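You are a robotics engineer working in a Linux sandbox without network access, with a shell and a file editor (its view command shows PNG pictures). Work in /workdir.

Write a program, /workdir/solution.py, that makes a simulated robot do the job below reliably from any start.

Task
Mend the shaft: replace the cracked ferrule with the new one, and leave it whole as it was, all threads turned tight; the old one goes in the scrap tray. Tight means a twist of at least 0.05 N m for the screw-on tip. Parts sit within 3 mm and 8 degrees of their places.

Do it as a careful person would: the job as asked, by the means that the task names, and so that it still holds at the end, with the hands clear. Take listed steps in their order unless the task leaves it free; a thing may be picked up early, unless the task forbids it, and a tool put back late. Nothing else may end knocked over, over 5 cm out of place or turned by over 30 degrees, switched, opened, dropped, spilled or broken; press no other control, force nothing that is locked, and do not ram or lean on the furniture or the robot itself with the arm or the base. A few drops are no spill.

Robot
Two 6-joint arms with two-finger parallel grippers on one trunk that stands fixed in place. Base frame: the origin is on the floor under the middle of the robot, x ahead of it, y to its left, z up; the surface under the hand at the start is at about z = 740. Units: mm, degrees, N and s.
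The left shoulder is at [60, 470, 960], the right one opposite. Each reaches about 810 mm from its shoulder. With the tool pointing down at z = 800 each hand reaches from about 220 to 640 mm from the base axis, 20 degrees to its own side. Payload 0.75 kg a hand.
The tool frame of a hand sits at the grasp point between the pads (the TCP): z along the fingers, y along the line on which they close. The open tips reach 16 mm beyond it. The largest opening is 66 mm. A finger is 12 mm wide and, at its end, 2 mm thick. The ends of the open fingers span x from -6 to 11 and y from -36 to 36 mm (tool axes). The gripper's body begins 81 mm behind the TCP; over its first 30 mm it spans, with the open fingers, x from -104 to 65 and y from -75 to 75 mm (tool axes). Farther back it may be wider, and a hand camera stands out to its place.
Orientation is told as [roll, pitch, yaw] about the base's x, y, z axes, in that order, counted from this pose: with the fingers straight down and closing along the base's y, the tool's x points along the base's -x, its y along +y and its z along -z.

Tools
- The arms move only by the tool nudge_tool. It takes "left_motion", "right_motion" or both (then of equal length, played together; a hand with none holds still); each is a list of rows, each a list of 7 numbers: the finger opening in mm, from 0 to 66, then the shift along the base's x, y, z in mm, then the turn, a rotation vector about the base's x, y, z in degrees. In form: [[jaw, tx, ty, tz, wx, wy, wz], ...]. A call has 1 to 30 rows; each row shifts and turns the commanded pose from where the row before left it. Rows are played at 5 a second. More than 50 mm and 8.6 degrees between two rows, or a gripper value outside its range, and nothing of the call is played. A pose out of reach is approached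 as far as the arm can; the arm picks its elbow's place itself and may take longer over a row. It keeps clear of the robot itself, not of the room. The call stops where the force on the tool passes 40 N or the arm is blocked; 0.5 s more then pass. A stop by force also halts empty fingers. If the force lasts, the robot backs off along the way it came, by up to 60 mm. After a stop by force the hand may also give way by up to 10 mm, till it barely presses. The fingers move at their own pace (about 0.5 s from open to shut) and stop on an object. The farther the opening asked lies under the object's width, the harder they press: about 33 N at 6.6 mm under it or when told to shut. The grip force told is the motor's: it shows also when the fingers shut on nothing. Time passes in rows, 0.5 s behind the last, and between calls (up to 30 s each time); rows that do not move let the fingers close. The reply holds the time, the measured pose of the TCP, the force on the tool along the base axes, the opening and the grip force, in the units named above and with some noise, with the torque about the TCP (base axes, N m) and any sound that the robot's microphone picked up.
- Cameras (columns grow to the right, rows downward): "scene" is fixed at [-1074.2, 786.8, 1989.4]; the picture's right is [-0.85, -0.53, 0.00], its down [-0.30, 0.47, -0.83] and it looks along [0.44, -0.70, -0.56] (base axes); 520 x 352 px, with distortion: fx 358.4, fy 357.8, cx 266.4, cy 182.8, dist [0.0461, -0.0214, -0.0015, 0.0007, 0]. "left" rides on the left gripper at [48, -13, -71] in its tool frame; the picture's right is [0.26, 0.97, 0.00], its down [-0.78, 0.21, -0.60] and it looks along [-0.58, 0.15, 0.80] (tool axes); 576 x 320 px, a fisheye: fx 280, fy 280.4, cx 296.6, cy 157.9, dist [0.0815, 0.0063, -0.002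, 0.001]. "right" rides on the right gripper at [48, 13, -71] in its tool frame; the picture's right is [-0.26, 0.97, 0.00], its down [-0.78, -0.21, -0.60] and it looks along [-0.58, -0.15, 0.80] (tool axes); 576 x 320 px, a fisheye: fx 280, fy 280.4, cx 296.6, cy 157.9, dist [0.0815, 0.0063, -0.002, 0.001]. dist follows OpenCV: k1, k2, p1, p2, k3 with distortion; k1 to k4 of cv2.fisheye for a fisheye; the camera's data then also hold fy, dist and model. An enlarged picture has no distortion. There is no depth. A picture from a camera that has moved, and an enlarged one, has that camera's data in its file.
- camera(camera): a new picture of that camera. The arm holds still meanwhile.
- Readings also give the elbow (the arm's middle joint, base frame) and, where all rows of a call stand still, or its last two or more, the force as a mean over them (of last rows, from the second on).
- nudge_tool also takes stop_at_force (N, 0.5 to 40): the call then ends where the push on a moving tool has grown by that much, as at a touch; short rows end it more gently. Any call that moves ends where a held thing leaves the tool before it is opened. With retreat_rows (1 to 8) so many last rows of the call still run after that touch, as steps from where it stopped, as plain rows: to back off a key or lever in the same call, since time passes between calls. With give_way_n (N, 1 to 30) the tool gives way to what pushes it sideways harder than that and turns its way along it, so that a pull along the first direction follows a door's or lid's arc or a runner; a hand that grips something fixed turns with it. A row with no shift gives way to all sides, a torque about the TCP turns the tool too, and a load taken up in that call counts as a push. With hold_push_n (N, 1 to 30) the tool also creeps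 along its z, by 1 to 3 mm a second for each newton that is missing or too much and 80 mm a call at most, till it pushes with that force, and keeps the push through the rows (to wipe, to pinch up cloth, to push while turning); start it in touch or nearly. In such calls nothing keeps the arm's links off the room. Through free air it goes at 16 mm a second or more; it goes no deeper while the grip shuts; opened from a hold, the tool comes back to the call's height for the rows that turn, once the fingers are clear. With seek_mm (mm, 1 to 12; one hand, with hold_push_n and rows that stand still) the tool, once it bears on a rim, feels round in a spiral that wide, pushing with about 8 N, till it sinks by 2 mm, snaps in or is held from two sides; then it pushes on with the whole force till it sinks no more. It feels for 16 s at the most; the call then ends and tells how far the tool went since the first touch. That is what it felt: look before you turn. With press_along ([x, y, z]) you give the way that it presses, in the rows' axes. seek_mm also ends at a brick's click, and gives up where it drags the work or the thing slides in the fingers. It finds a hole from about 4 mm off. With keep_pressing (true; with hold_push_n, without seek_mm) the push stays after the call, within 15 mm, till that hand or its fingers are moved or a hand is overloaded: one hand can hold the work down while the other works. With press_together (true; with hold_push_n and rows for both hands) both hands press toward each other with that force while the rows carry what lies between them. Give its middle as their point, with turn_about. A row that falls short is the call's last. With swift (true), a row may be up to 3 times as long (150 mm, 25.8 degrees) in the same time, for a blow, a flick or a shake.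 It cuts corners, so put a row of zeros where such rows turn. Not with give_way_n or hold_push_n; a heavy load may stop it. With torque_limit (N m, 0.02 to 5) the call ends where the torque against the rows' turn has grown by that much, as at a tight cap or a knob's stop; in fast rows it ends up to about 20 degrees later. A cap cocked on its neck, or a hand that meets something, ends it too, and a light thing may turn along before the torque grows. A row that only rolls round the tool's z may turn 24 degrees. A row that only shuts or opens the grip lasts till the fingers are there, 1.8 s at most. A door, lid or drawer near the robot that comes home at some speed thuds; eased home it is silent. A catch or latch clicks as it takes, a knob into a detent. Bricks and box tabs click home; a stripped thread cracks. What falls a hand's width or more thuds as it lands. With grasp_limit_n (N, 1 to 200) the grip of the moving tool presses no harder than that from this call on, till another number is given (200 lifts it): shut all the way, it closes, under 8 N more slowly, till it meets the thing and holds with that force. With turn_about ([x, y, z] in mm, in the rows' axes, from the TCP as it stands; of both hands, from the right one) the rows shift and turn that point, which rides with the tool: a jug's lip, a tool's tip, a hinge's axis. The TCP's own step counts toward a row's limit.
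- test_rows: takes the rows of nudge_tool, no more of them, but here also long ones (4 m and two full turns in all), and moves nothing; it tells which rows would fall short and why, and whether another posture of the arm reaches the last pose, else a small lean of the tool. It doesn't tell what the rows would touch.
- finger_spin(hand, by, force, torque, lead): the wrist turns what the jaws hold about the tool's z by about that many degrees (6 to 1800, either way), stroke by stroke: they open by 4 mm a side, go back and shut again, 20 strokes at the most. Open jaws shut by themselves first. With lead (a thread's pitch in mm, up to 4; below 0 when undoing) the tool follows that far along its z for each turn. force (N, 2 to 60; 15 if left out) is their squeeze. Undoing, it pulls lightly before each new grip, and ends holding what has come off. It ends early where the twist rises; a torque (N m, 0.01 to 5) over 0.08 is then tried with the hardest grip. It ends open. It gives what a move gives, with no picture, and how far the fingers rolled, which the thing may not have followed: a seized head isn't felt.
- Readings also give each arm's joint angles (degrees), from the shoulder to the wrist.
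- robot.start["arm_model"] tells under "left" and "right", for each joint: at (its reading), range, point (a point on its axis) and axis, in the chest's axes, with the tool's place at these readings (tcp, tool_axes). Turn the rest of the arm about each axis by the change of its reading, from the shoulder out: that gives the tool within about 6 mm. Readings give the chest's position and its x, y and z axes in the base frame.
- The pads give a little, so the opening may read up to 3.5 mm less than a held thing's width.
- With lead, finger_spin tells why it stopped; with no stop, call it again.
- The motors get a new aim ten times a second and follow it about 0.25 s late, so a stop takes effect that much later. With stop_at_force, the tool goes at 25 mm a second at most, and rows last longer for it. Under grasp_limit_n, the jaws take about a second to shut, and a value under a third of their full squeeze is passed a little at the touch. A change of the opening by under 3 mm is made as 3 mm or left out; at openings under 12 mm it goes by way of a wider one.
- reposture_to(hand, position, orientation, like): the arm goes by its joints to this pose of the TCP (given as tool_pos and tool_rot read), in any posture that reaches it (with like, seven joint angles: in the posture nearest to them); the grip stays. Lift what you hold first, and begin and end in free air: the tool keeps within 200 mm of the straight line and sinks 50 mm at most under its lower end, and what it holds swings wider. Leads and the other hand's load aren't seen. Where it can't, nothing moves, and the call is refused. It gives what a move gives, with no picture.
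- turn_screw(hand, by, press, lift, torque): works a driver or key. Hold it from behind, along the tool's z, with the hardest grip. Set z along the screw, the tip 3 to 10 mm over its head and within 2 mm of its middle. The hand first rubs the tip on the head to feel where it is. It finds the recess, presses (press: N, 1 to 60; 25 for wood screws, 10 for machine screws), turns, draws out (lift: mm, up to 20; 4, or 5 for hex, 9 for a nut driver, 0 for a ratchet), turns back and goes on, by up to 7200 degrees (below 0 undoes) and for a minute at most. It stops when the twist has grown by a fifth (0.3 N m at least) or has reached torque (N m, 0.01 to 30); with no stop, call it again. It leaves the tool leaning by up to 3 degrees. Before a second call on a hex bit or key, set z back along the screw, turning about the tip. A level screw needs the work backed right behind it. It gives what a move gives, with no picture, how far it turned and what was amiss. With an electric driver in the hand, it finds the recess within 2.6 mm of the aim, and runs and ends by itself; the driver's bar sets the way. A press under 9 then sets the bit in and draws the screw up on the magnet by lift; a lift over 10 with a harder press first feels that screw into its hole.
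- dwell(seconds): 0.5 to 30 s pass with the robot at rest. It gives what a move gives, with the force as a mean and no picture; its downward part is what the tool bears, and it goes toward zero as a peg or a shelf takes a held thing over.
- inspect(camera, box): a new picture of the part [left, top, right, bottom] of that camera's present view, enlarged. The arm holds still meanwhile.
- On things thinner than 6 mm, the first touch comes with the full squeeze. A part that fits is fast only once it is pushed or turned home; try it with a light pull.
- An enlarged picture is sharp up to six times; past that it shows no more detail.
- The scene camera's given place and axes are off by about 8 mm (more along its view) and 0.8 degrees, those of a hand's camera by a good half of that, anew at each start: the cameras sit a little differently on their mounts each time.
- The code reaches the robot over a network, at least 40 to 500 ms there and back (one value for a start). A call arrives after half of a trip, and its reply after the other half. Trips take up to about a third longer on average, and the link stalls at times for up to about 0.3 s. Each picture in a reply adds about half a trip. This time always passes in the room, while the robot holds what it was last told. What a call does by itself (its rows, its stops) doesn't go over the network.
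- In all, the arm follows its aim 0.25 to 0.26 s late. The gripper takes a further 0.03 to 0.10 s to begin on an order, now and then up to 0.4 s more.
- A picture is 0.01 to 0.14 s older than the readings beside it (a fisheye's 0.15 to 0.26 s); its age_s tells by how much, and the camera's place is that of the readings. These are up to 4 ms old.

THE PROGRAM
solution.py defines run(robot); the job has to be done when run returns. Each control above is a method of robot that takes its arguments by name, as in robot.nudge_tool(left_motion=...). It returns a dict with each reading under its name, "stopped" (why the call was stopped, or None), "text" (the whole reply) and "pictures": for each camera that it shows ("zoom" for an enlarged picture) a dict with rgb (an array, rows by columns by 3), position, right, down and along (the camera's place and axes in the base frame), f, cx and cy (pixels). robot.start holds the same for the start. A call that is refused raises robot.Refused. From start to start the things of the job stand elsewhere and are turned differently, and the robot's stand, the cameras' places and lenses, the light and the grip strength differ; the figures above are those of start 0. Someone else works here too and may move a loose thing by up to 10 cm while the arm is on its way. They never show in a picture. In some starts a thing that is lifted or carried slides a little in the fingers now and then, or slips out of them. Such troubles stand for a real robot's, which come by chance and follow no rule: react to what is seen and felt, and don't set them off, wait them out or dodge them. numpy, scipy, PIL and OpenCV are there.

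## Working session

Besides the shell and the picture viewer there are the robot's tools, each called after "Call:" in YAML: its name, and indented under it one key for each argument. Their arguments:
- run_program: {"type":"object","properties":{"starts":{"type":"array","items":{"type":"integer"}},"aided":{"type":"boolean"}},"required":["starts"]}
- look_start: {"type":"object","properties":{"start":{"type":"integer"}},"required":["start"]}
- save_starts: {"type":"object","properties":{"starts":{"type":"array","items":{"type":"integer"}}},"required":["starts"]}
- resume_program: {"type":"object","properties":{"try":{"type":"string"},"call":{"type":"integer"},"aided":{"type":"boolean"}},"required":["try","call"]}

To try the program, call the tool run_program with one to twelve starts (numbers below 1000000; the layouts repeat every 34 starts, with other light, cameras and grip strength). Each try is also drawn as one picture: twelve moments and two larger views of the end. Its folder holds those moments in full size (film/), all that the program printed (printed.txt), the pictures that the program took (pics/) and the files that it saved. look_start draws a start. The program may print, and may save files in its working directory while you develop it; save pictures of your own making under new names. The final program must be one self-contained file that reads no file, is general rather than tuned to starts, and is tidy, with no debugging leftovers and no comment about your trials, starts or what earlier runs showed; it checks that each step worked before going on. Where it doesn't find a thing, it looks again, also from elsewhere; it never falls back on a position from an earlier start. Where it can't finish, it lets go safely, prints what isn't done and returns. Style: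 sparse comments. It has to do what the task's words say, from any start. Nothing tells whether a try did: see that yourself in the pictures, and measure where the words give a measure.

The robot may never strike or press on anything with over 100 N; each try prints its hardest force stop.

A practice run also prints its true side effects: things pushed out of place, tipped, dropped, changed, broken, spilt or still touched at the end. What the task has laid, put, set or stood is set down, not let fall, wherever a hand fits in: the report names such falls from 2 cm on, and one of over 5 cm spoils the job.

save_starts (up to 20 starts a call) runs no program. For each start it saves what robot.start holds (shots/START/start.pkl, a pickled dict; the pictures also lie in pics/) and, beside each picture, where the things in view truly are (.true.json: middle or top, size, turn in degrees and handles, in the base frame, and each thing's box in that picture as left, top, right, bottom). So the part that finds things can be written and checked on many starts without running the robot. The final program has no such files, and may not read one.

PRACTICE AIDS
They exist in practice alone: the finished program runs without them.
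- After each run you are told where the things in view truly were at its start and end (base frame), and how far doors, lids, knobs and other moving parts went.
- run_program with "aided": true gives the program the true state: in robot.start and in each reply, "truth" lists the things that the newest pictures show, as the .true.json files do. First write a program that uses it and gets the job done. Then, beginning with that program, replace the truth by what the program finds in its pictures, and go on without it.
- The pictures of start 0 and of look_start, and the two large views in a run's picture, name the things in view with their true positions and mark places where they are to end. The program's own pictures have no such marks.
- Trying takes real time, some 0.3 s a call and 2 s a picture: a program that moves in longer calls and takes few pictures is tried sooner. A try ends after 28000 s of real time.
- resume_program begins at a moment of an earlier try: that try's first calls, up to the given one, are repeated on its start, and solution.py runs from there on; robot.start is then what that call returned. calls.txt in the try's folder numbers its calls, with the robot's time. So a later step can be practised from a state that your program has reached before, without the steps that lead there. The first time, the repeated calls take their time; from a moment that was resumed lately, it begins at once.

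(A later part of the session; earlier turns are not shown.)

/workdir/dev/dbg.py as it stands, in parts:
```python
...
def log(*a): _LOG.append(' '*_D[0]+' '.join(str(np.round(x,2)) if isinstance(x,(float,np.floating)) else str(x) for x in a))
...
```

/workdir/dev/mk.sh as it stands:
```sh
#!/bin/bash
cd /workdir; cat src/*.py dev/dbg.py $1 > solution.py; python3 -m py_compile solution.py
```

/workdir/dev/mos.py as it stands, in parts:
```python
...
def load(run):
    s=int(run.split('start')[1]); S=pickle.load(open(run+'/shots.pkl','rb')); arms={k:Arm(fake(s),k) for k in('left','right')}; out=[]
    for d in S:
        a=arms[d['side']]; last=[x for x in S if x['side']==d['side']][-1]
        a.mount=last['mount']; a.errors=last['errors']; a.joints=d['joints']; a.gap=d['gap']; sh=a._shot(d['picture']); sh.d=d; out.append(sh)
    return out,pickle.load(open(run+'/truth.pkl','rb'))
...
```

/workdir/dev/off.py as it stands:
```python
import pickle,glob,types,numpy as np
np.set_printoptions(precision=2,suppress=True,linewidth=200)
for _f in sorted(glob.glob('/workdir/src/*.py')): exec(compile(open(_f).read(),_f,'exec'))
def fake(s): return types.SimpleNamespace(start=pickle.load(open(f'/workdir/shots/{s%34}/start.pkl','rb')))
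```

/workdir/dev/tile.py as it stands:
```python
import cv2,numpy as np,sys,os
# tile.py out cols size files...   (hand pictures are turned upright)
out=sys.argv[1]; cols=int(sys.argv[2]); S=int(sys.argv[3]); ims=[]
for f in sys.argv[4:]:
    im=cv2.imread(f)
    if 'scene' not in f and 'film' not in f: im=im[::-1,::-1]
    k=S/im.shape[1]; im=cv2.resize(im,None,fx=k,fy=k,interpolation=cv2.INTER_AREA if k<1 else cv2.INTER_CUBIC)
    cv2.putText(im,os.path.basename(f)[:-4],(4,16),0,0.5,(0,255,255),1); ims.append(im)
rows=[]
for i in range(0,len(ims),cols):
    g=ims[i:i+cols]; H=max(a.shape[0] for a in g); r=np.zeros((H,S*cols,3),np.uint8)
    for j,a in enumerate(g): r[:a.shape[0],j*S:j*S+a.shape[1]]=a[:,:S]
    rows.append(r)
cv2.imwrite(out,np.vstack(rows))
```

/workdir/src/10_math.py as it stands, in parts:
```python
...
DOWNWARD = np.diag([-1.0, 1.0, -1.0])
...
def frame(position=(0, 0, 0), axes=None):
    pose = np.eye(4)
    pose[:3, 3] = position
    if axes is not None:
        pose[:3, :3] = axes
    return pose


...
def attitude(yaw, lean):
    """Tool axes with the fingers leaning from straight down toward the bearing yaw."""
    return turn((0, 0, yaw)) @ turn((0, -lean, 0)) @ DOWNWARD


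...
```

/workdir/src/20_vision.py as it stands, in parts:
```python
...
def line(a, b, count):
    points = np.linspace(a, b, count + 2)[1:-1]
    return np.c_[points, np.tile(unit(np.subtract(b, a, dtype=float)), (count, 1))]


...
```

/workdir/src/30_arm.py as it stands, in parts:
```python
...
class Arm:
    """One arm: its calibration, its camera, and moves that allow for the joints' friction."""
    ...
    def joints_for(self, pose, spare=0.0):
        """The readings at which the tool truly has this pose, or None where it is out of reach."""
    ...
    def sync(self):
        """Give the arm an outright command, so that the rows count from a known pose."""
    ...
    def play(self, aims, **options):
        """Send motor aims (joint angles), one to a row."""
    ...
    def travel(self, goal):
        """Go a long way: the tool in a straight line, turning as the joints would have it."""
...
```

```bash
cd /workdir && cat > dev/lg.sh <<'EOF'
#!/bin/bash
# lg.sh run from to : log between call numbers
awk -v a=$2 -v b=$3 '{ if (match($0,/^ *#[0-9]+/)) { n=substr($0,RSTART,RLENGTH); gsub(/[ #]/,"",n); n+=0 } if (n>=a && n<=b) print }' /workdir/runs/$1/log.txt | sed 's/, dtype=float32//; s/array//; s/  */ /g; s/\[ /[/g; s/ \]/]/g' | cut -c1-200
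EOF
chmod +x dev/lg.sh; ls -l --time-style=full-iso runs/023_start6/log.txt runs/023_start0/log.txt runs/022_start6/log.txt runs/022_start6/pics/000_left.png runs/023_start*/pics/000_left.png; dev/lg.sh 023_start6 190 275 | grep -v BLOCK; dev/lg.sh 023_start0 268 275
```

```text
-rw-r--r-- 1 agent agent  44432 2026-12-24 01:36:16.454074050 +0000 runs/022_start6/log.txt
-rw-r--r-- 1 agent agent 233786 1970-01-01 00:00:00.000000000 +0000 runs/022_start6/pics/000_left.png
-rw-r--r-- 1 agent agent  29674 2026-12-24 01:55:42.973890419 +0000 runs/023_start0/log.txt
-rw-r--r-- 1 agent agent 219053 1970-01-01 00:00:00.000000000 +0000 runs/023_start0/pics/000_left.png
-rw-r--r-- 1 agent agent  33021 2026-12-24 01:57:34.646237613 +0000 runs/023_start6/log.txt
-rw-r--r-- 1 agent agent 233786 1970-01-01 00:00:00.000000000 +0000 runs/023_start6/pics/000_left.png
 #190 382s l [-49.79 -1.27 67.26] y-0 l25.0 F [-0.6 0.1 1.4] M [0.06, 0.03, 0.08] g 40.0 0.1 
 FIND #191 new ferrule 0.7 [374.04 117.16 750.51] tilt 0.0 (([0.19, 0.1 , 0.3]), 0.0) ERR [-0.3 0.15 0.51] tilt 0 yaw 44.0
 #192 384s l [-49.78 -2.22 35.95] y0 l24.9 F [-0.1 0.1 0.4] M [0.06, 0.03, 0.05] g 40.0 0.0 
 FIND #193 new ferrule 0.82 [373.6 117.26 750.86] tilt 0.0 (([0.19, 0.09, 0.08]), 0.0) ERR [-0.75 0.26 0.86] tilt 0 yaw 44.0
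 #194 385s l [-50.59 -2.44 33.47] y-0 l24.9 F [0.5 -1. 1.1] M [0.05, 0.01, 0.06] g 25.8 0.0 
 #195 387s l [-50.8 -1.39 14.63] y0 l25.2 F [-0.5 1.6 1.4] M [0.04, 0.05, 0.04] g 25.8 0.0 
 #196 388s l [-50.39 -2.41 11.49] y-0 l25.2 F [-1. 0.7 1.] M [0.07, 0.0, 0.05] g 25.8 0.1 
 #197 389s l [-50.58 -2.4 11.39] y-0 l25.2 F [-0.5 0.8 1.7] M [-0.07, -0.01, -0.02] g 25.8 0.1 
 #198 391s l [-50.81 -2.4 11.2] y-0 l25.1 F [0.3 -0.1 -0.3] M [0.03, 0.03, 0.08] g 12.0 17.1 
 HOLD [3.89 0. 14.55] 25.1
 #199 393s l [-51.61 -1.79 152.68] y-0 l24.9 F [-0.7 -0.7 -2.4] M [-0.03, -0.04, -0.05] g 12.0 16.6 
 HELD #200 0.77 [3.43 -0.11 14.76] 25.03 tilt 0.18 ERR [-1.06 0.16 0.35] tilt 0 yaw 44.0
 > put_on new ferrule
 #201 397s l [2.74 -2.6 155.75] y-44 l24.9 F [2.41 -2.69 -0.28] M [0.08, 0.04, -0.01] g 12.0 16.9 
 #202 398s l [2.07 -2.31 136.4] y-46 l25.1 F [0.6 -1. 0.9] M [0.07, 0.06, 0.02] g 12.0 16.9 
 HELD #203 0.74 [3.47 -0.09 14.74] 25.0 tilt 0.1 ERR [-0.57 0.25 0.06] tilt 0 yaw -1.0
 #205 400s l [2.06 -2.11 130.02] y-45 l25.0 F [-0.4 0. 1.] M [0.07, 0.07, 0.0] g 12.0 17.2 
 #206 401s l [4.2 -2.15 128.84] y-45 l25.3 F [-1.1 1.5 0.4] M [-0.05, -0.02, -0.03] g 12.0 17.1 
 #207 403s l [2.71 -2.08 128.05] y-45 l24.9 F [-1.8 2.2 -0.2] M [0.0, -0.06, -0.01] g 12.0 17.2 
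 #209 404s l [2.77 -2.93 125.91] y-45 l24.8 F [0.7 -0.4 1.6] M [0.01, 0.02, -0.01] g 12.0 16.0 
 #210 406s l [2.65 -1.9 124.79] y-45 l24.9 F [1.1 -1.9 -2.] M [-0.1, -0.05, 0.03] g 12.0 17.0 
 #211 407s l [3.09 -2.37 126.86] y-45 l25.2 F [1.6 -1. -0.4] M [-0.07, -0.06, -0.02] g 12.0 17.0 
 #212 408s l [2.46 -3.08 126.88] y-45 l25.1 F [-1.6 0.6 -0.5] M [-0.07, -0.06, 0.0] g 12.0 16.9 
 #213 409s l [3.03 -2.54 126.02] y-45 l25.0 F [-0.6 1. 0.1] M [0.01, 0.0, 0.04] g 12.0 17.2 
 #214 410s l [1.36 -3.19 125.62] y-45 l24.9 F [2.8 -3. -1.7] M [0.06, 0.01, 0.0] g 12.0 16.5 
 #215 412s l [1.78 -3.31 126.05] y-45 l25.0 F [1.8 -1.5 -1.3] M [0.05, 0.05, 0.02] g 12.0 17.3 
 #216 413s l [2.56 -2.14 126.33] y-45 l24.9 F [-0.1 -0.7 -1.] M [0.01, 0.02, 0.02] g 12.0 17.2 
 > lower [426.43 121.28 844.83] 1.5 3
 #217 414s l [3.81 -2.08 126.05] y-45 l25.2 F [0.2 -0.1 1.1] M [0.06, 0.05, 0.0] g 12.0 16.8 
 #218 416s l [3.43 -2.37 124.69] y-45 l25.3 F [0.7 -0.3 1.] M [0.07, 0.07, 0.01] g 12.0 16.8 
 #219 417s l [2.25 -1.62 120.75] y-45 l24.7 F [-1. 1.6 0.8] M [0.02, 0.04, 0.0] g 12.0 17.1 
 #220 419s l [2.14 -1.72 120.56] y-45 l24.7 F [-0.1 0.4 0.7] M [-0.06, 0.01, -0.01] g 12.0 17.1 
 #221 420s l [3.52 -1.96 119.44] y-45 l25.1 F [0.1 -1.4 1.] M [0.08, 0.04, 0.0] g 12.0 17.2 
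 #222 422s l [2.17 -2.71 118.56] y-45 l25.1 F [-0.8 -0.4 1.4] M [0.06, 0.06, -0.02] g 12.0 17.3 
 #223 423s l [2.18 -2.37 115.63] y-45 l24.9 F [-0.1 0.6 1.1] M [0.07, 0.05, 0.01] g 12.0 17.2 
 #224 424s l [2.49 -2.98 114.57] y-45 l25.1 F [0.2 0. 1.5] M [0.08, 0.08, 0.0] g 12.0 17.3 
 #225 426s l [2.61 -2.87 112.95] y-45 l25.1 F [-0.3 -0.2 1.4] M [0.04, 0.05, -0.02] g 12.0 17.0 
 #226 427s l [2.7 -3.27 112.06] y-45 l25.1 F [0.7 -0.8 0.8] M [0.01, 0.08, -0.04] g 12.0 17.3 
 #227 428s l [2.42 -2.72 110.45] y-45 l25.1 F [-0.4 0.4 1.4] M [0.05, 0.05, -0.02] g 12.0 16.7 
 #228 430s l [2.64 -2.61 109.06] y-45 l25.0 F [0.1 0.3 0.8] M [0.06, 0.06, 0.01] g 12.0 16.8 
 #229 431s l [2.66 -2.61 108.78] y-45 l25.1 F [-0.5 0.9 5.8] M [0.1, 0.09, 0.03] g 12.0 16.8 
 #230 433s l [2.78 -2.93 108.59] y-45 l25.3 F [-2.8 2.7 5.] M [0.09, 0.1, -0.03] g 12.0 16.7 
 #231 435s l [3.07 -3.44 108.34] y-45 l25.4 F [-2.3 1.6 6.5] M [0.1, 0.18, 0.03] g 12.0 16.8 
 < lower 18.01
 #232 436s l [2.35 -1.23 135.59] y-45 l24.9 F [0.6 0.4 -2.2] M [-0.06, -0.07, 0.04] g 12.0 17.0 
 HELD #233 0.79 [3.88 -0.07 14.35] 29.3 tilt 4.45 ERR [-0.73 0.71 0.46] tilt 3 yaw -2.0
 #235 438s l [3.04 -3.27 128.89] y-45 l29.1 F [3. -3. -0.6] M [0.05, 0.03, -0.03] g 12.0 17.3 
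 #237 440s l [3.54 -3.62 127.72] y-45 l29.6 F [0.2 -0.6 1.] M [0.04, 0.08, 0.02] g 12.0 16.9 
 #238 441s l [3.3 -3.15 126.78] y-45 l29.4 F [-1.7 1.5 1.6] M [-0.06, -0.01, -0.02] g 12.0 16.4 
 #239 442s l [3.31 -2.33 126.14] y-45 l29.2 F [1. -1.1 0.6] M [-0.02, 0.03, -0.01] g 12.0 17.0 
 #240 444s l [2.59 -3.34 126.58] y-45 l29.3 F [1.2 -1.9 -0.3] M [0.09, 0.03, 0.04] g 12.0 17.4 
 #241 445s l [2.58 -3.23 126.67] y-45 l29.3 F [-1.6 1.4 -0.1] M [-0.09, -0.04, 0.01] g 12.0 17.4 
 #242 446s l [3.34 -3.17 126.71] y-45 l29.4 F [0.6 -1.9 -0.2] M [0.02, 0.06, 0.03] g 12.0 17.6 
 #243 447s l [2.93 -2.11 126.12] y-45 l29.1 F [-1.5 0.9 -0.8] M [-0.04, -0.03, 0.04] g 12.0 17.3 
 #244 448s l [3.51 -3.56 126.93] y-45 l29.5 F [-0.7 0.6 0.7] M [0.09, 0.06, 0.03] g 12.0 16.5 
 > lower [426.01 121.66 844.41] 1.5 3
 #245 450s l [1.48 -0.7 123.35] y-45 l28.8 F [-1.3 -0.2 -0.2] M [-0.08, -0.09, -0.06] g 12.0 17.1 
 #246 451s l [1.52 -1.4 122.77] y-45 l28.9 F [-1.7 2.5 0.1] M [0.04, 0.0, 0.01] g 12.0 16.6 
 #247 453s l [1.83 -2.66 123.12] y-45 l29.2 F [-2. 1.7 0.7] M [0.05, 0.01, 0.01] g 12.0 17.1 
 #248 454s l [2.95 -2.76 120.94] y-45 l29.2 F [-1.3 0.6 1.] M [0.05, 0.03, 0.02] g 12.0 17.2 
 #249 456s l [2.48 -2.53 119.34] y-45 l29.2 F [0.6 0.2 0.6] M [0.05, 0.05, -0.03] g 12.0 17.4 
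 #250 457s l [2.89 -1.9 118.28] y-45 l29.1 F [-0.5 1.2 0.5] M [0.02, 0.07, 0.03] g 12.0 17.2 
 #251 458s l [2.87 -2.26 115.57] y-45 l29.1 F [-0.2 0.4 1.] M [0.01, 0.03, -0.01] g 12.0 17.1 
 #252 460s l [2.59 -2.03 114.46] y-45 l29.1 F [-0.1 0.4 1.2] M [-0.03, -0.01, -0.01] g 12.0 16.9 
 #253 461s l [2.83 -3.09 113.67] y-45 l29.5 F [0.6 -0.6 0.7] M [0.01, 0.09, 0.02] g 12.0 16.7 
 #254 462s l [3.22 -2.45 111.49] y-45 l29.3 F [-1.9 1.6 0.5] M [-0.07, 0.01, -0.01] g 12.0 17.3 
 #255 464s l [3.1 -2.09 109.33] y-45 l29.1 F [-1.6 2.2 0.4] M [0.02, 0.02, -0.04] g 12.0 16.9 
 #256 465s l [2.61 -3.22 109.33] y-45 l29.4 F [-0.7 0. 0.4] M [-0.02, -0.02, 0.04] g 12.0 17.2 
 #257 466s l [2.76 -3.33 108.74] y-45 l29.4 F [-0.6 0.7 3.4] M [0.08, 0.08, -0.01] g 12.0 17.4 
 #258 468s l [3.1 -3.44 108.5] y-45 l29.7 F [-0.9 1.8 5.8] M [0.07, 0.12, 0.03] g 12.0 16.8 
 < lower 18.04
 #259 469s l [2.86 -2.03 135.14] y-45 l29.2 F [0.7 0.2 -2.1] M [-0.06, -0.05, 0.0] g 12.0 17.0 
 HELD #260 0.78 [4.53 -0.06 13.57] 24.78 tilt 4.38 ERR [-0.88 0.57 1.05] tilt 1 yaw -2.0
 #262 471s l [2.87 -3.27 128.01] y-45 l24.9 F [-2. 1.9 0.4] M [-0.02, -0.05, -0.05] g 12.0 16.7 
 #263 472s l [3.36 -3.52 127.09] y-45 l24.7 F [-2.1 2.1 0.] M [-0.04, -0.08, -0.04] g 12.0 16.0 
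 #265 474s l [4.38 -3.06 123.25] y-45 l24.5 F [-0.7 0.7 0.] M [0.03, 0.11, 0.0] g 12.0 17.0 
 #266 475s l [3.41 -3.4 123.2] y-45 l24.5 F [0.9 -0.9 -2.4] M [-0.01, 0.02, 0.02] g 12.0 16.7 
 #267 476s l [3.03 -2.5 124.1] y-45 l24.3 F [2.2 -1.1 -1.3] M [0.02, 0.05, 0.02] g 12.0 16.9 
 #268 478s l [4.51 -3.64 126.02] y-45 l24.9 F [2.3 -2.3 -0.8] M [0.03, 0.07, 0.0] g 12.0 17.4 
 #269 479s l [3.93 -3.71 125.37] y-45 l25.0 F [1.5 -1.5 -1.6] M [-0.03, 0.02, 0.01] g 12.0 16.7 
 > lower [427.47 120.19 844.22] 1.5 3
 #270 480s l [3.81 -3.8 125.56] y-45 l24.9 F [-1.2 0.4 -0.5] M [-0.07, 0.01, -0.01] g 12.0 17.0 
 #271 482s l [3.68 -3.74 123.02] y-45 l24.8 F [-1.4 0.7 0.6] M [0.09, -0.03, 0.01] g 12.0 17.1 
 #272 483s l [3.9 -4.18 123.03] y-45 l24.9 F [-0.2 -1.1 1.6] M [0.1, 0.04, -0.02] g 12.0 16.9 
 #273 485s l [3.88 -4.25 121.73] y-45 l24.8 F [0.2 0.3 1.6] M [0.05, 0.02, -0.01] g 12.0 17.2 
 #274 486s l [3.98 -4.55 121.28] y-45 l25.0 F [-0.3 -0.6 1.5] M [0.08, 0.06, 0.02] g 12.0 17.0 
 #275 488s l [3.69 -4.52 119.12] y-45 l24.8 F [-0.9 0.9 2.1] M [0.07, 0.06, 0.0] g 12.0 16.9 
 #268 503s l [-121.98 -11.7 3.41] y-45 l9.8 F [-0.2 1.4 7.4] M [0.1, 0.0, 0.03] g 12.2 17.6 
 < lower 0.6
 > let_go
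 #269 504s l [-121.91 -11.06 1.91] y-45 l9.7 F [0. 0.3 -0.4] M [0.0, 0.04, 0.04] g 23.1 0.0 
 #270 506s l [-122.49 -10.52 19.4] y-45 l9.4 F [-0.2 -0.5 -2.2] M [-0.09, -0.06, -0.03] g 23.1 0.0 
 > take_off cracked ferrule
 > reach_on_shaft cracked ferrule -45.0 30.0
 #271 508s l [-122.64 -8.72 152.72] y-45 l9.4 F [0.8 -1.2 -1.7] M [-0.1, -0.08, -0.01] g 23.1 0.0 
 #272 510s l [5.43 -2.89 159.57] y-45 l30.3 F [0.42 -0.44 0.95] M [0.03, 0.1, -0.02] g 26.1 0.0 
 #273 512s l [2.15 -3.34 139.56] y-45 l30.0 F [0.8 0.2 0.6] M [0.08, 0.06, 0.02] g 26.1 0.1 
 BLOCK #274 0.8 [-0.06 0.21 -0.39 -0.06 -0.45 -0.09]
 LIFT #274 cracked ferrule None sup 0.46 ERR [0. 0. 0.] tilt 0 yaw -81.0
 TROUBLE the cracked ferrule is not on the shaft
```

```bash
cd /workdir && dev/lg.sh 023_start6 280 315 | grep -v BLOCK | cut -c1-90; grep -h -E "FIND|HELD" runs/023_start0/log.txt | sed 's/, dtype=float32//; s/array//; s/  */ /g'; grep -h LIFT runs/023_start0/log.txt | awk '{printf "%s:%s(%s) ",$2,$4,$6}'; echo; dev/lg.sh 023_start0 100 125 | grep -v -E "^ [<>]"| cut -c1-100;  python3 dev/tile.py view/m.png 3 560 runs/023_start0/v274_lift.jpg runs/023_start6/v203_held.jpg runs/023_start6/v233_held.jpg
```

```text
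 #280 497s l [3.64 -3.88 111.64] y-45 l24.9 F [-1.2 1.2 2.] M [0.07, 0.1, 0.03] g 12.0 16.
 #281 498s l [3.48 -3.94 109.62] y-45 l24.7 F [-2.1 2.1 2.1] M [0.08, 0.07, 0.0] g 12.0 16
 #282 500s l [3.53 -3.93 108.36] y-45 l24.9 F [-0.5 0.4 2.1] M [0.07, 0.03, 0.0] g 12.0 16
 #283 502s l [3.57 -3.82 108.16] y-45 l25.0 F [-3. 2.9 4.8] M [0.09, 0.07, 0.03] g 12.0 16
 #284 503s l [3.76 -3.92 107.98] y-45 l25.0 F [-4.8 4.7 9.2] M [0.14, 0.09, -0.01] g 12.0 
 < lower 18.29
 #285 505s l [3.63 -4.16 136.15] y-45 l24.9 F [0.5 -0.4 -2.1] M [-0.04, -0.09, -0.01] g 12
 HELD #286 0.72 [4.59 -0.08 13.55] 25.52 tilt 0.7 ERR [-1.06 0.5 1.44] tilt 6 yaw -3.0
 #288 507s l [4.15 -4.4 130.66] y-45 l25.7 F [0. -0.6 0.4] M [0.05, 0.07, 0.0] g 12.0 16.4
 #289 508s l [3.88 -4.48 130.09] y-45 l25.9 F [1.3 -1.3 1.] M [0.06, 0.03, -0.01] g 12.0 1
 #290 509s l [3.77 -4.07 129.35] y-45 l25.7 F [-0.6 0.8 1.1] M [0.03, 0.05, 0.03] g 12.0 1
 #291 510s l [3.66 -4.36 128.07] y-45 l25.7 F [-0.2 -0.6 1.1] M [0.06, 0.03, 0.02] g 12.0 
 #293 512s l [3.68 -3.67 125.79] y-45 l25.8 F [0.5 -0.4 1.2] M [0.09, 0.07, 0.01] g 12.0 1
 > lower [427.4 120.29 844.21] 1.5 3
 #294 513s l [3.1 -3.08 123.46] y-45 l25.3 F [-2.3 2.4 0.8] M [-0.09, 0.01, 0.0] g 12.0 17
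 #295 514s l [2.86 -3.13 121.63] y-45 l25.1 F [-0.5 -0.6 0.7] M [0.1, 0.02, -0.03] g 12.0 
 #296 516s l [4.11 -3.4 122.18] y-45 l25.4 F [-0.3 -0.4 1.3] M [0.05, 0.12, -0.06] g 12.0 
 #297 517s l [4.43 -3.57 119.92] y-45 l25.6 F [0.3 -0.8 0.6] M [0.0, 0.04, -0.02] g 12.0 1
 #298 518s l [4.53 -3.74 118.02] y-45 l25.6 F [0.2 0.4 1.9] M [0.06, 0.06, 0.01] g 12.0 17
 #299 520s l [4.42 -3.65 117.1] y-45 l25.5 F [0.8 -0.6 1.5] M [0.04, 0.05, 0.0] g 12.0 16.
 #300 521s l [3.78 -3.08 114.91] y-45 l25.6 F [0.4 -0.3 1.3] M [0.1, 0.07, -0.01] g 12.0 1
 #301 522s l [3.4 -4.47 113.52] y-45 l25.5 F [-1. 1.5 1.9] M [0.06, 0.04, 0.02] g 12.0 16.
 #302 524s l [4.46 -3.06 112.12] y-45 l25.3 F [0.3 -0.3 0.8] M [-0.05, -0.04, 0.04] g 12.0
 #303 525s l [4.34 -3.11 110.86] y-45 l25.4 F [0.8 0.2 1.4] M [0.06, 0.06, -0.04] g 12.0 1
 #304 526s l [3.72 -3.27 108.1] y-45 l25.2 F [-0.2 0.7 1.7] M [0.05, 0.13, 0.02] g 12.0 17
 #305 528s l [3.62 -3.16 107.79] y-45 l25.2 F [2. -1.1 -0.7] M [0.05, 0.06, 0.01] g 12.0 1
 #306 529s l [3.42 -3.45 107.24] y-45 l25.3 F [0. 0.2 1.2] M [0.01, 0.04, 0.03] g 12.0 16.
 #307 531s l [3.2 -3.29 103.88] y-45 l25.1 F [-1.1 0.6 1.7] M [0.09, 0.1, 0.0] g 12.0 16.8
 #308 532s l [3.07 -3.09 103.2] y-45 l25.2 F [-0.2 -0.7 1.1] M [0.05, 0.1, 0.02] g 12.0 16
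 #309 533s l [3.07 -3.04 101.22] y-45 l25.2 F [-1.1 0.5 1.4] M [0.09, 0.11, -0.04] g 12.0 
 #310 535s l [2.67 -2.89 99.2] y-45 l25.1 F [-0.6 0.4 2.8] M [0.04, 0.08, -0.01] g 12.0 16
 #311 536s l [2.8 -2.99 98.54] y-45 l25.2 F [-1. 0.6 3.5] M [0.03, 0.14, 0.0] g 12.0 16.7 
 #312 537s l [2.8 -2.98 98.35] y-45 l25.3 F [-0.6 0.7 3.4] M [0.02, 0.05, 0.01] g 12.0 17.
 #313 539s l [2.64 -2.88 97.43] y-45 l25.2 F [-2.8 3. 6.2] M [0.04, 0.05, 0.01] g 12.0 16.
 #314 540s l [2.91 -2.95 96.55] y-45 l25.3 F [-4.9 4.9 8.] M [0.03, 0.05, 0.02] g 12.0 16.
 < lower 6.78
 TROUBLE the new ferrule does not go onto the shaft
 FIND #32 new ferrule 0.34 [ 369.57 -180.47 765.89] tilt 90.0 (([ 0.13, 0.15, -0.77]), 0.0) ERR [ 82.35 -338.48 6.89] tilt 0 yaw 49.0
 FIND #34 new ferrule 0.42 [513.92 230.54 755.54] tilt 90.0 (([0.18, 0.09, 0.17]), 0.6) ERR [226.7 72.54 -3.46] tilt 0 yaw 49.0
 FIND #36 new ferrule 0.37 [439.41 -34.82 755.37] tilt 90.0 (([0.18, 0.14, 0.42]), 0.5333333333333333) ERR [ 152.19 -192.83 -3.63] tilt 0 yaw 49.0
 FIND #38 new ferrule 0.92 [284.18 157.33 759.33] tilt 0.0 (([0.18, 0.11, 0.44]), 0.0) ERR [-3.04 -0.67 0.33] tilt 0 yaw 49.0
 HELD #233 0.68 [-0.54 -0.06 9.02] 8.92 tilt 3.29 ERR [-0.84 -0.41 1.27] tilt 1 yaw -29.0
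 HELD #236 0.74 [-0.58 -0.1 9.05] 8.18 tilt 1.11 ERR [-2.23 0.4 1.17] tilt 3 yaw -77.0
 HELD #257 0.75 [ 3.52 0.02 14.05] 9.0 tilt 0.35 ERR [-0.59 0.24 0.72] tilt 1 yaw 34.0
 HELD #260 0.68 [ 3.45 -0. 14.24] 8.84 tilt 0.54 ERR [-0.08 -0.94 0.98] tilt 1 yaw 34.0
#41:-0.09(0.86) #56:0.02(0.9) #66:0.31(0.88) #76:0.94(0.9) #82:1.12(0.93) #92:1.36(0.9) #98:1.6(0.85) #108:1.93(0.85) #118:2.13(0.84) #127:2.37(0.83) #137:2.53(0.84) #145:2.9(0.83) #153:2.66(0.78) #163:3.19(0.82) #170:3.6(0.88) #177:3.72(0.84) #186:4.09(0.88) #199:4.23(0.83) #210:4.59(0.84) #221:4.59(0.83) #230:None(0.24) #247:0.18(0.79) #274:ferrule(sup) 
 #100 190s l [-0.51 -1.42 114.59] y-107 l6.0 F [-0.8 1.3 0.7] M [0.09, -0.01, 0.03] g 23.1 0.0 
 #101 191s l [-0.4 -1.43 114.6] y-107 l6.0 F [-1.5 1.3 0.1] M [0.03, -0.01, 0.0] g 23.1 0.1 
 #102 192s l [-0.23 -1.96 113.99] y-107 l6.3 F [-5. 5.6 -0.9] M [-0.04, -0.1, -0.03] g 23.1 0.1 
 #103 193s l [0.13 -1.84 113.9] y-107 l6.1 F [2.5 -4.3 0.4] M [0.03, 0.08, -0.01] g 23.1 0.0 
 #104 194s l [0.07 -1.07 110.81] y-107 l6.0 F [3.9 -4.5 0.2] M [0.08, 0.06, -0.04] g 12.2 19.8 
 #105 200s l [0.59 -0.5 111.3] y3 l6.0 F [0.5 -1.1 2.2] M [-0.07, 0.05, 0.0] g 12.2 19.0 
 #106 201s l [0.37 -0.38 111.4] y3 l6.0 F [-0.5 0.5 -0.4] M [-0.04, -0.08, -0.03] g 23.1 0.0 
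 #107 207s l [-0.75 0.06 112.4] y-107 l6.0 F [-5.3 5.5 0.3] M [-0.03, -0.06, 0.03] g 23.1 0.1 
 BLOCK #108 0.78 [-0.07 -0.15 0.13 -0.12 0.02 0.03]
 LIFT #108 tip 1.93 sup 0.85 ERR [0. 0. -0.07] tilt 0 yaw -36.0
 #109 208s l [-0.59 -1.51 109.82] y-107 l5.8 F [1.1 -1.1 0.] M [0.0, 0.05, -0.03] g 23.1 0.1 
 #110 210s l [-1.24 0.38 110.35] y-107 l5.7 F [4.9 -6.4 -0.1] M [0.07, -0.01, -0.01] g 23.1 0.1 
 #111 211s l [-1.33 0.36 109.44] y-107 l5.7 F [2.6 -1.8 -0.6] M [0.01, 0.07, 0.0] g 23.1 0.1 
 #112 212s l [0.65 -2.17 114.71] y-107 l6.2 F [4.8 -4.9 -0.9] M [0.06, 0.11, -0.03] g 23.1 0.0 
 #113 213s l [-0.82 -0.77 111.53] y-107 l6.0 F [2.1 -3.4 -0.7] M [0.02, -0.01, 0.03] g 23.1 0.1 
 #114 214s l [-0.15 -1. 111.72] y-107 l6.2 F [4.7 -4.2 0.2] M [0.08, 0.07, 0.04] g 12.5 16.2 
 #115 219s l [0.59 -0.28 112.03] y3 l5.9 F [-4.3 5.2 0.1] M [-0.09, -0.04, 0.03] g 12.2 17.6 
 #116 220s l [1. -1.25 113.91] y3 l5.9 F [0.6 -1.6 -0.6] M [0.04, 0.03, 0.03] g 23.4 0.1 
 #117 225s l [-0.67 -1.85 118.52] y-107 l6.3 F [-3.8 3.7 0.9] M [-0.03, -0.06, 0.06] g 23.4 0.1 
 BLOCK #118 0.79 [0.03 -0.11 -0.07 -0.07 -0.09 -0.03]
 LIFT #118 tip 2.13 sup 0.84 ERR [0. 0. 0.13] tilt 0 yaw 76.0
 #119 227s l [-1.5 0.07 108.] y-107 l6.0 F [5.1 -5.7 0.5] M [0.05, 0.05, 0.0] g 23.4 0.1 
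 #120 228s l [-0.37 -1.14 114.58] y-107 l6.2 F [0.7 -1.1 -2.6] M [-0.11, -0.02, 0.01] g 23.4 0.0 
 #121 229s l [0.8 -2.2 119.27] y-107 l6.1 F [1.1 -1.4 0.3] M [0.11, 0.04, -0.02] g 23.4 0.1 
 #122 230s l [-0.61 -0.57 112.99] y-107 l5.8 F [-2.2 2. -0.2] M [-0.06, -0.06, -0.02] g 23.4 0.1 
 #123 232s l [-0.23 -0.59 113.19] y-107 l6.0 F [-0.7 1.6 -1.2] M [-0.06, -0.09, 0.01] g 12.2 18.2 
 #124 237s l [0.43 -0.38 113.58] y3 l5.8 F [-4.1 5.7 0.3] M [-0.1, -0.08, -0.01] g 12.2 18.5 
 #125 238s l [1.34 -1.92 118.25] y3 l6.0 F [-4.6 4.3 -1.3] M [-0.04, -0.09, 0.0] g 23.1 0.1 
```

View /workdir/view/m.png

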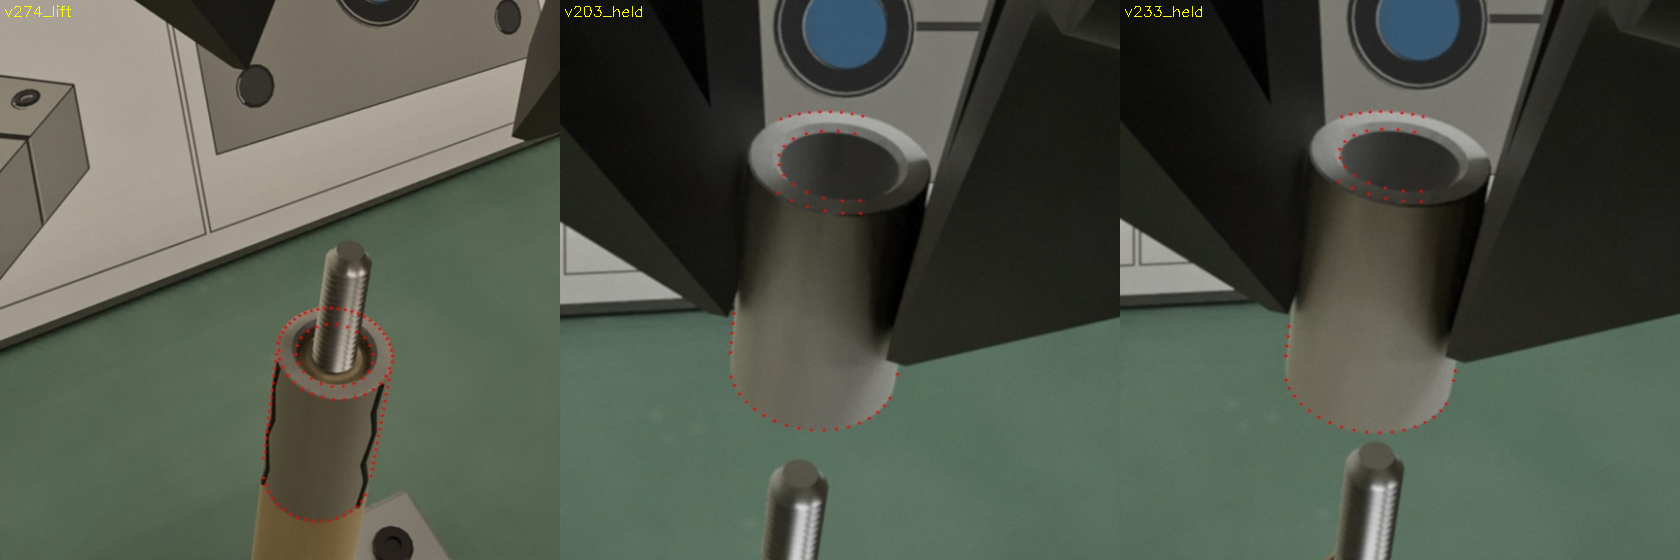

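```bash
cd /workdir && cat dev/exp4.py dev/plot.py dev/sagfit.py; ls runs/019_start7 runs/01[3-7]*; head -c 2500 runs/019_start7/printed.txt
```

```text
def run(robot):
    a=Arm(robot,'left'); b=Arm(robot,'right'); a.sync(); b.sync(); L=[]
    JOINT_HIGH[4]=126; JOINT_LOW[4]=2
    b.jaw=24; b.glide(frame((330,-110,900),attitude(0,0))); a.glide(frame((330,110,1010),attitude(-90,65)))
    for g in(frame((330,-110,900),attitude(0,0)),frame((330,-110,900),attitude(90,0)),frame((330,-110,900),attitude(-90,0)),frame((330,-110,900),attitude(180,0)),frame((330,-30,1010),attitude(90,88))):
        b.glide(g,rest=3); s=a.zoom(carry(b.pose,[(x,y,z) for x,y in((-110,0),(70,0),(0,80),(0,-80)) for z in(-160,-60)]+[(0,0,20)])); L.append((a.eye(),b.pose,b.mount))
    _pk.dump(L,open('rel.pkl','wb')); dump()
import pickle,sys,numpy as np,cv2
L=pickle.load(open(sys.argv[1]+'/log.pkl','rb')); A=np.array([l[2] for l in L]); Q=np.array([l[3] for l in L]); n=len(L)
im=np.full((6*170,1500,3),255,np.uint8); X=np.linspace(40,1490,n)
for j in range(6):
    e=Q[:,j]-A[:,j]; lo,hi=e.min(),e.max(); y=lambda v:(j*170+160-(v-lo)/(hi-lo)*150)
    for v in np.arange(np.ceil(lo*5)/5,hi,.2): cv2.line(im,(40,int(y(v))),(1500,int(y(v))),(220,220,220)); cv2.putText(im,'%.1f'%v,(0,int(y(v))+4),0,.4,(0,0,0))
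    cv2.polylines(im,[np.c_[X,y(e)].astype(np.int32)],False,(0,0,0),1,16)
    for i in range(1,n):
        d=A[i,j]-A[i-1,j]; cv2.circle(im,(int(X[i]),int(y(e[i]))),3,(0,0,255) if d>1e-6 else (255,0,0) if d<-1e-6 else (0,160,0),-1)
cv2.imwrite('view/m.png',im)
import sys; sys.path.insert(0,'dev')
from off import *
import off
off.JOINT_LOW[:]-=20; off.JOINT_HIGH[:]+=20
RR=[]
for s in(6,22):
    a=Arm(fake(s),'left'); L=pickle.load(open(f'runs/017_start{s}/sag.pkl','rb'))
    aim,d,q=[np.array(x) for x in list(zip(*L))[:3]]
    def load(j):
        P,J=a.chain(j); c=-P[:3,2]*110
        return -(J[2]+np.radians(np.cross(J[3:].T,c))[:,2])
    G=np.array([load(j) for j in q]); C=[a.chain(j)[0] for j in aim]
    def res(v):
        am=np.array([a.joints_for(frame(v[:3])@c@frame(axes=turn(v[3:6]))) for c in C])
        x=L[0][3][0]; lag=[]; f=abs(v[12:18])
        for l in L:
            for j in l[3]: x=np.clip(x,j-f,j+f)
            lag.append(x-j)
        return (q-am-G*v[6:12]-lag)
    r=least_squares(lambda v:np.r_[res(v).ravel(),v[:18]*.01],np.r_[np.zeros(12),np.ones(6)*.1]); v=r.x
    print(s,v[:6],'gain',v[6:12].round(3),'fr',v[12:18],'\n res',res(v)[::2].std(0),res(v)[1::2].std(0)); print(res(v).reshape(9,10,6).mean(1)); RR.append(res(v))
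print((RR[0]-RR[1]).std(0)/1.41)
runs/013_start6:
calls.txt
film
film.png
pics
printed.txt
solution.py

runs/014_start6:
calls.txt
film
film.png
pics
printed.txt
shots.pkl
solution.py
v001_blk.jpg
v002_blk.jpg
v003_blk.jpg
v004_blk.jpg
v005_blk.jpg
v006_blk.jpg
v007_blk.jpg
v008_blk.jpg
v009_blk.jpg
v010_blk.jpg
v011_blk.jpg
v012_blk.jpg
v013_blk.jpg
v014_blk.jpg
v015_blk.jpg
v016_blk.jpg

runs/015_start6:
calls.txt
film
film.png
pics
printed.txt
solution.py

runs/016_start22:
calls.txt
film
film.png
pics
printed.txt
sag.pkl
solution.py

runs/016_start6:
calls.txt
film
film.png
pics
printed.txt
sag.pkl
solution.py

runs/017_start22:
calls.txt
film
film.png
pics
printed.txt
sag.pkl
solution.py

runs/017_start6:
calls.txt
film
film.png
pics
printed.txt
sag.pkl
solution.py

runs/019_start7:
calls.txt
film
film.png
pics
printed.txt
solution.py
Traceback (most recent call last):
  File "solution.py", line 542, in run
    b.glide(g,rest=3); s=a.zoom(carry(b.pose,[(x,y,z) for x,y in((-110,0),(70,0),(0,80),(0,-80)) for z in(-160,-60)]+[(0,0,20)])); L.append((a.eye(),b.pose,b.mount))
    ~~~~~~~^^^^^^^^^^
  File "solution.py", line 410, in glide
    raise Trouble("a place is out of the %s arm's reach" % self.side)
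<run_path>.Trouble: a place is out of the right arm's reach
```

```bash
cd /workdir && cat > dev/exp7.py <<'EOF'
def run(robot):
    a=Arm(robot,'left'); a.sync(); L=[]; rng=np.random.default_rng(1)
    b=Arm(robot,'right'); b.sync(); b.travel(frame((280,-420,1060),DOWNWARD))
    for goal in (frame((410,0,925),attitude(-100,6)),frame((330,100,925),attitude(-50,20))):
        a.travel(goal); base=a.joints-a.sag; ramp=np.r_[np.arange(0,1.6,.3),np.arange(1.5,-1.6,-.3),np.arange(-1.5,1.6,.3)]
        for r in ramp:
            aim=base+r*np.array([.3,.8,-.8,.3,.3,.3]); a.play([aim]*2); L.append(('ramp',a.joints_for(a.command),aim,a.joints,a.force,a.reply['left_joint angles']))
        for k in range(24):
            aim=base+rng.uniform(-1,1,6)*np.array([.5,1.3,1.3,.5,.5,.5]); a.play([aim]*2); L.append(('rand',a.joints_for(a.command),aim,a.joints,a.force,a.reply['left_joint angles']))
    _pk.dump(L,open('log.pkl','wb'))
    z=a.command[:3,2]
    for rows in ([[66,0,0,0,*(z*23.5)]]*3,[[66,0,0,.1,*(z*-23.5)]]*3,[[66,0,0,0,0,0,20]]):
        try: r=robot.nudge_tool(left_motion=[[float(v) for v in r] for r in rows]); print(r['time_s'],r['left_joint angles'],r['stopped'])
        except robot.Refused as e: print('refused',str(e)[:100])
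    print(robot.dwell(seconds=1)['text'][:330])
EOF
dev/mk.sh dev/exp7.py
```

```text
(no output)
```

Call:
run_program:
  starts: [0,6,22,7]
  aided: true

```text
start 0: the program ran to its end; ended at 118 s after 113 calls; force stops 0; side effects: none; picture: runs/024_start0/film.png
truly, at the start (base frame, mm): new ferrule middle [288.0, 162.0, 759.0], turned 49.0 degrees; brass collar middle [428.0, 5.0, 844.0], turned -90.0 degrees; screw-on tip middle [428.0, 5.0, 854.0], turned -90.0 degrees; cracked ferrule middle [428.0, 5.0, 830.0], turned -90.0 degrees; scrap top [363.0, -125.0, 744.0], turned -48.0 degrees; tip parts board middle [322.0, 110.0, 747.0], turned -99.0 degrees; scrap tray middle [363.0, -125.0, 752.0], turned -48.0 degrees; ferrule leaflet middle [628.0, 43.0, 873.0], turned -85.0 degrees; green tip tin middle [388.0, 400.0, 749.0], turned -90.0 degrees
truly, at the end (base frame, mm): new ferrule middle [288.0, 162.0, 759.0], turned 49.0 degrees; brass collar middle [428.0, 5.0, 844.0], turned -90.0 degrees; screw-on tip middle [428.0, 5.0, 854.0], turned -90.0 degrees; cracked ferrule middle [428.0, 5.0, 830.0], turned -90.0 degrees; scrap top [363.0, -125.0, 744.0], turned -48.0 degrees; tip parts board middle [322.0, 110.0, 747.0], turned -99.0 degrees; scrap tray middle [363.0, -125.0, 752.0], turned -48.0 degrees; ferrule leaflet middle [628.0, 43.0, 873.0], turned -85.0 degrees; green tip tin middle [388.0, 400.0, 749.0], turned -90.0 degrees
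truly, parts that move: card box right front ear turns from 90 (shut) to 0 (open) degrees: -0 at the start, -0 to -0 on the way, -0 at the end; card box right side turns from 90 (shut) to 0 (open) degrees: 0 at the start, 0 to 0 on the way, 0 at the end
114.6 [54.7, 11.4, 0.0, 102.4, -1.7, 45.0, -64.0] None
115.9 [54.7, 11.4, 0.0, 102.4, -1.7, 45.2, 5.9] None
refused row 1 steps farther than a row can; nothing moved
time_s: 117.5
left_tool_pos: [331.1, 93.3, 934.8]
left_tool_rot: [-0.8, -21.1, -49.5]
left_ft_force: [-0.5, 0.1, -0.8]
left_mean force: [-0.41, 0.4, 0.1]
left_moment: [0.07, 0.03, 0.0]
left_finger_gap: 66.0
left_grasp_force: 0.1
left_joint angles: [54.7, 11.4, 0.0, 102.4, -1.5, 45.1, 5.9]
left_elbow: [128.2, 373.9, 1242.0]
right

start 6: the program ran to its end; ended at 126 s after 113 calls; force stops 0; side effects: none; picture: runs/024_start6/film.png
truly, at the start (base frame, mm): new ferrule middle [374.0, 100.0, 750.0], turned 44.0 degrees; screw-on tip middle [428.0, 105.0, 854.0], turned -90.0 degrees; cracked ferrule middle [428.0, 105.0, 830.0], turned -90.0 degrees; scrap top [343.0, -21.0, 744.0], turned -83.0 degrees; tip parts board middle [354.0, 242.0, 747.0], turned -90.0 degrees; scrap tray middle [343.0, -21.0, 752.0], turned -83.0 degrees; ferrule leaflet middle [687.0, 118.0, 873.0], turned -106.0 degrees; green tip tin middle [388.0, 500.0, 749.0], turned -90.0 degrees
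truly, at the end (base frame, mm): new ferrule middle [374.0, 100.0, 750.0], turned 44.0 degrees; brass collar middle [428.0, 105.0, 844.0], turned -90.0 degrees; screw-on tip middle [428.0, 105.0, 854.0], turned -90.0 degrees; cracked ferrule middle [428.0, 105.0, 830.0], turned -90.0 degrees; scrap top [343.0, -21.0, 744.0], turned -83.0 degrees; scrap tray middle [343.0, -21.0, 752.0], turned -83.0 degrees; tip parts board middle [354.0, 242.0, 747.0], turned -90.0 degrees; ferrule leaflet middle [687.0, 118.0, 873.0], turned -106.0 degrees
122.7 [54.7, 11.2, 0.0, 102.9, -1.8, 45.1, -63.7] None
124.0 [54.7, 11.2, 0.0, 102.7, -1.8, 45.2, 6.0] None
refused row 1 steps farther than a row can; nothing moved
time_s: 125.7
left_tool_pos: [330.6, 94.9, 934.6]
left_tool_rot: [-0.7, -21.0, -49.4]
left_ft_force: [-0.5, 0.1, -0.1]
left_mean force: [-0.79, 1.04, 0.14]
left_moment: [0.06, -0.02, -0.01]
left_finger_gap: 66.0
left_grasp_force: 0.1
left_joint angles: [54.7, 11.2, 0.0, 102.7, -1.8, 45.2, 6.2]
left_elbow: [127.2, 375.0, 1243.3]

start 22: the program ran to its end; ended at 131 s after 113 calls; force stops 0; side effects: none; picture: runs/024_start22/film.png
truly, at the start (base frame, mm): new ferrule middle [415.0, 148.0, 750.0], turned -94.0 degrees; brass collar middle [428.0, 55.0, 844.0], turned -90.0 degrees; screw-on tip middle [428.0, 55.0, 854.0], turned -90.0 degrees; cracked ferrule middle [428.0, 55.0, 830.0], turned -90.0 degrees; scrap top [442.0, -118.0, 744.0], turned -82.0 degrees; scrap tray middle [442.0, -118.0, 752.0], turned -82.0 degrees; tip parts board middle [304.0, 76.0, 747.0], turned -105.0 degrees; green tip tin middle [388.0, 450.0, 749.0], turned -90.0 degrees; ferrule leaflet middle [689.0, 53.0, 873.0], turned -83.0 degrees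; card box right side middle [401.0, 552.0, 741.0], turned to 0.0 degrees (shut 90.0, open 0.0); card box right front ear middle [311.0, 552.0, 741.0], turned to -0.0 degrees (shut 90.0, open 0.0)
truly, at the end (base frame, mm): new ferrule middle [415.0, 148.0, 750.0], turned -94.0 degrees; brass collar middle [428.0, 55.0, 844.0], turned -90.0 degrees; screw-on tip middle [428.0, 55.0, 854.0], turned -90.0 degrees; cracked ferrule middle [428.0, 55.0, 830.0], turned -90.0 degrees; scrap top [442.0, -118.0, 744.0], turned -82.0 degrees; tip parts board middle [304.0, 76.0, 747.0], turned -105.0 degrees; scrap tray middle [442.0, -118.0, 752.0], turned -82.0 degrees; ferrule leaflet middle [689.0, 53.0, 873.0], turned -83.0 degrees; green tip tin middle [388.0, 450.0, 749.0], turned -90.0 degrees
truly, parts that move: card box right side turns from 90 (shut) to 0 (open) degrees: 0 at the start, 0 to 0 on the way, 0 at the end; card box right front ear turns from 90 (shut) to 0 (open) degrees: -0 at the start, -0 to -0 on the way, -0 at the end
128.1 [54.5, 12.0, 0.0, 101.3, -1.8, 45.8, -63.5] None
129.4 [54.5, 12.1, 0.0, 100.9, -1.7, 46.2, 5.9] None
refused row 1 steps farther than a row can; nothing moved
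time_s: 131.4
left_tool_pos: [335.4, 90.9, 937.2]
left_tool_rot: [-0.7, -20.9, -49.2]
left_ft_force: [1.0, 0.5, 0.1]
left_mean force: [-0.35, 0.41, 0.45]
left_moment: [0.06, 0.02, -0.02]
left_finger_gap: 65.9
left_grasp_force: 0.1
left_joint angles: [54.5, 12.1, 0.0, 100.9, -1.7, 46.1, 6.0]
left_elbow: [130.0, 371.0, 1241.1]
rig

start 7: the program ran to its end; ended at 120 s after 113 calls; force stops 0; side effects: none; picture: runs/024_start7/film.png
truly, at the start (base frame, mm): screw-on tip middle [428.0, 155.0, 854.0], turned -90.0 degrees; cracked ferrule middle [428.0, 155.0, 830.0], turned -90.0 degrees; scrap top [483.0, -3.0, 744.0], turned -108.0 degrees; scrap tray middle [483.0, -3.0, 752.0], turned -108.0 degrees; tip parts board middle [462.0, 321.0, 747.0], turned -77.0 degrees
truly, at the end (base frame, mm): new ferrule middle [489.0, 149.0, 750.0], turned 82.0 degrees; brass collar middle [428.0, 155.0, 844.0], turned -90.0 degrees; screw-on tip middle [428.0, 155.0, 854.0], turned -90.0 degrees; cracked ferrule middle [428.0, 155.0, 830.0], turned -90.0 degrees; scrap top [483.0, -3.0, 744.0], turned -108.0 degrees; scrap tray middle [483.0, -3.0, 752.0], turned -108.0 degrees; tip parts board middle [462.0, 321.0, 747.0], turned -77.0 degrees; ferrule leaflet middle [661.0, 262.0, 873.0], turned -90.0 degrees
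116.9 [54.7, 11.4, 0.0, 102.2, -1.8, 45.1, -64.3] None
118.0 [54.7, 11.4, 0.0, 102.1, -1.8, 45.2, 5.4] None
refused row 1 steps farther than a row can; nothing moved
time_s: 119.7
left_tool_pos: [332.9, 92.8, 936.1]
left_tool_rot: [-0.4, -21.4, -50.0]
left_ft_force: [-0.8, 0.1, -0.3]
left_mean force: [-0.27, 0.29, 0.45]
left_moment: [0.12, 0.03, -0.01]
left_finger_gap: 66.0
left_grasp_force: 0.0
left_joint angles: [54.7, 11.5, 0.0, 102.1, -1.7, 45.2, 5.5]
left_elbow: [128.2, 374.1, 1241.9]
r
```

```bash
cd /workdir; ls -l --time-style=full-iso runs/024*/log.pkl; python3 - <<'EOF'
import pickle,glob,numpy as np,cv2
runs=sorted(glob.glob('runs/024*')); im=np.full((len(runs)*250,1900,3),255,np.uint8)
for i,r in enumerate(runs):
    L=pickle.load(open(r+'/log.pkl','rb')); n=len(L)//2
    for h in range(2):
        S=L[h*n:(h+1)*n]; A=np.array([l[1] if l[1] is not None else l[2] for l in S]); Q=np.array([l[3] for l in S])
        if i==0: print(A[0])
        for c,j in enumerate((0,1,2,4)):
            k=(200,70,70,200)[c]; o=np.array([120+235*(c+4*h),125+250*i]); P=o+np.c_[A[:,j]-A[0,j],-(Q[:,j]-Q[:,j].mean())]*k
            cv2.line(im,tuple(o+(-100,100)),tuple(o+(100,-100)),(200,200,200))
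            cv2.polylines(im,[P[:28].astype(np.int32)],False,(0,0,0),1,16)
            for t in range(1,n): cv2.circle(im,tuple(P[t].astype(int)),2,(0,0,0) if t<28 else (0,0,255) if Q[t,j]-Q[t-1,j]>.05 else (255,0,0) if Q[t,j]-Q[t-1,j]<-.05 else (0,190,0),-1)
            cv2.putText(im,'%s q%d %.2f'%(r[9:],j+1,(Q-A)[:,j].mean()),tuple(o+(-110,-105)),0,.45,(0,0,0))
cv2.imwrite('view/m.png',im)
EOF
```

```text
-rw-r--r-- 1 agent agent 37713 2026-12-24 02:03:40.994028405 +0000 runs/024_start0/log.pkl
-rw-r--r-- 1 agent agent 37713 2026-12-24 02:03:59.970296728 +0000 runs/024_start22/log.pkl
-rw-r--r-- 1 agent agent 37713 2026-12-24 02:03:52.800540290 +0000 runs/024_start6/log.pkl
-rw-r--r-- 1 agent agent 37713 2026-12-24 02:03:43.910289831 +0000 runs/024_start7/log.pkl
[ 51.80867967  50.99552492  32.81903321   4.45297403  90.93299603
 -47.96727007]
[ 54.58328449  10.70995458 103.12842555  -2.02915829  44.45584722
   5.90309444]
```

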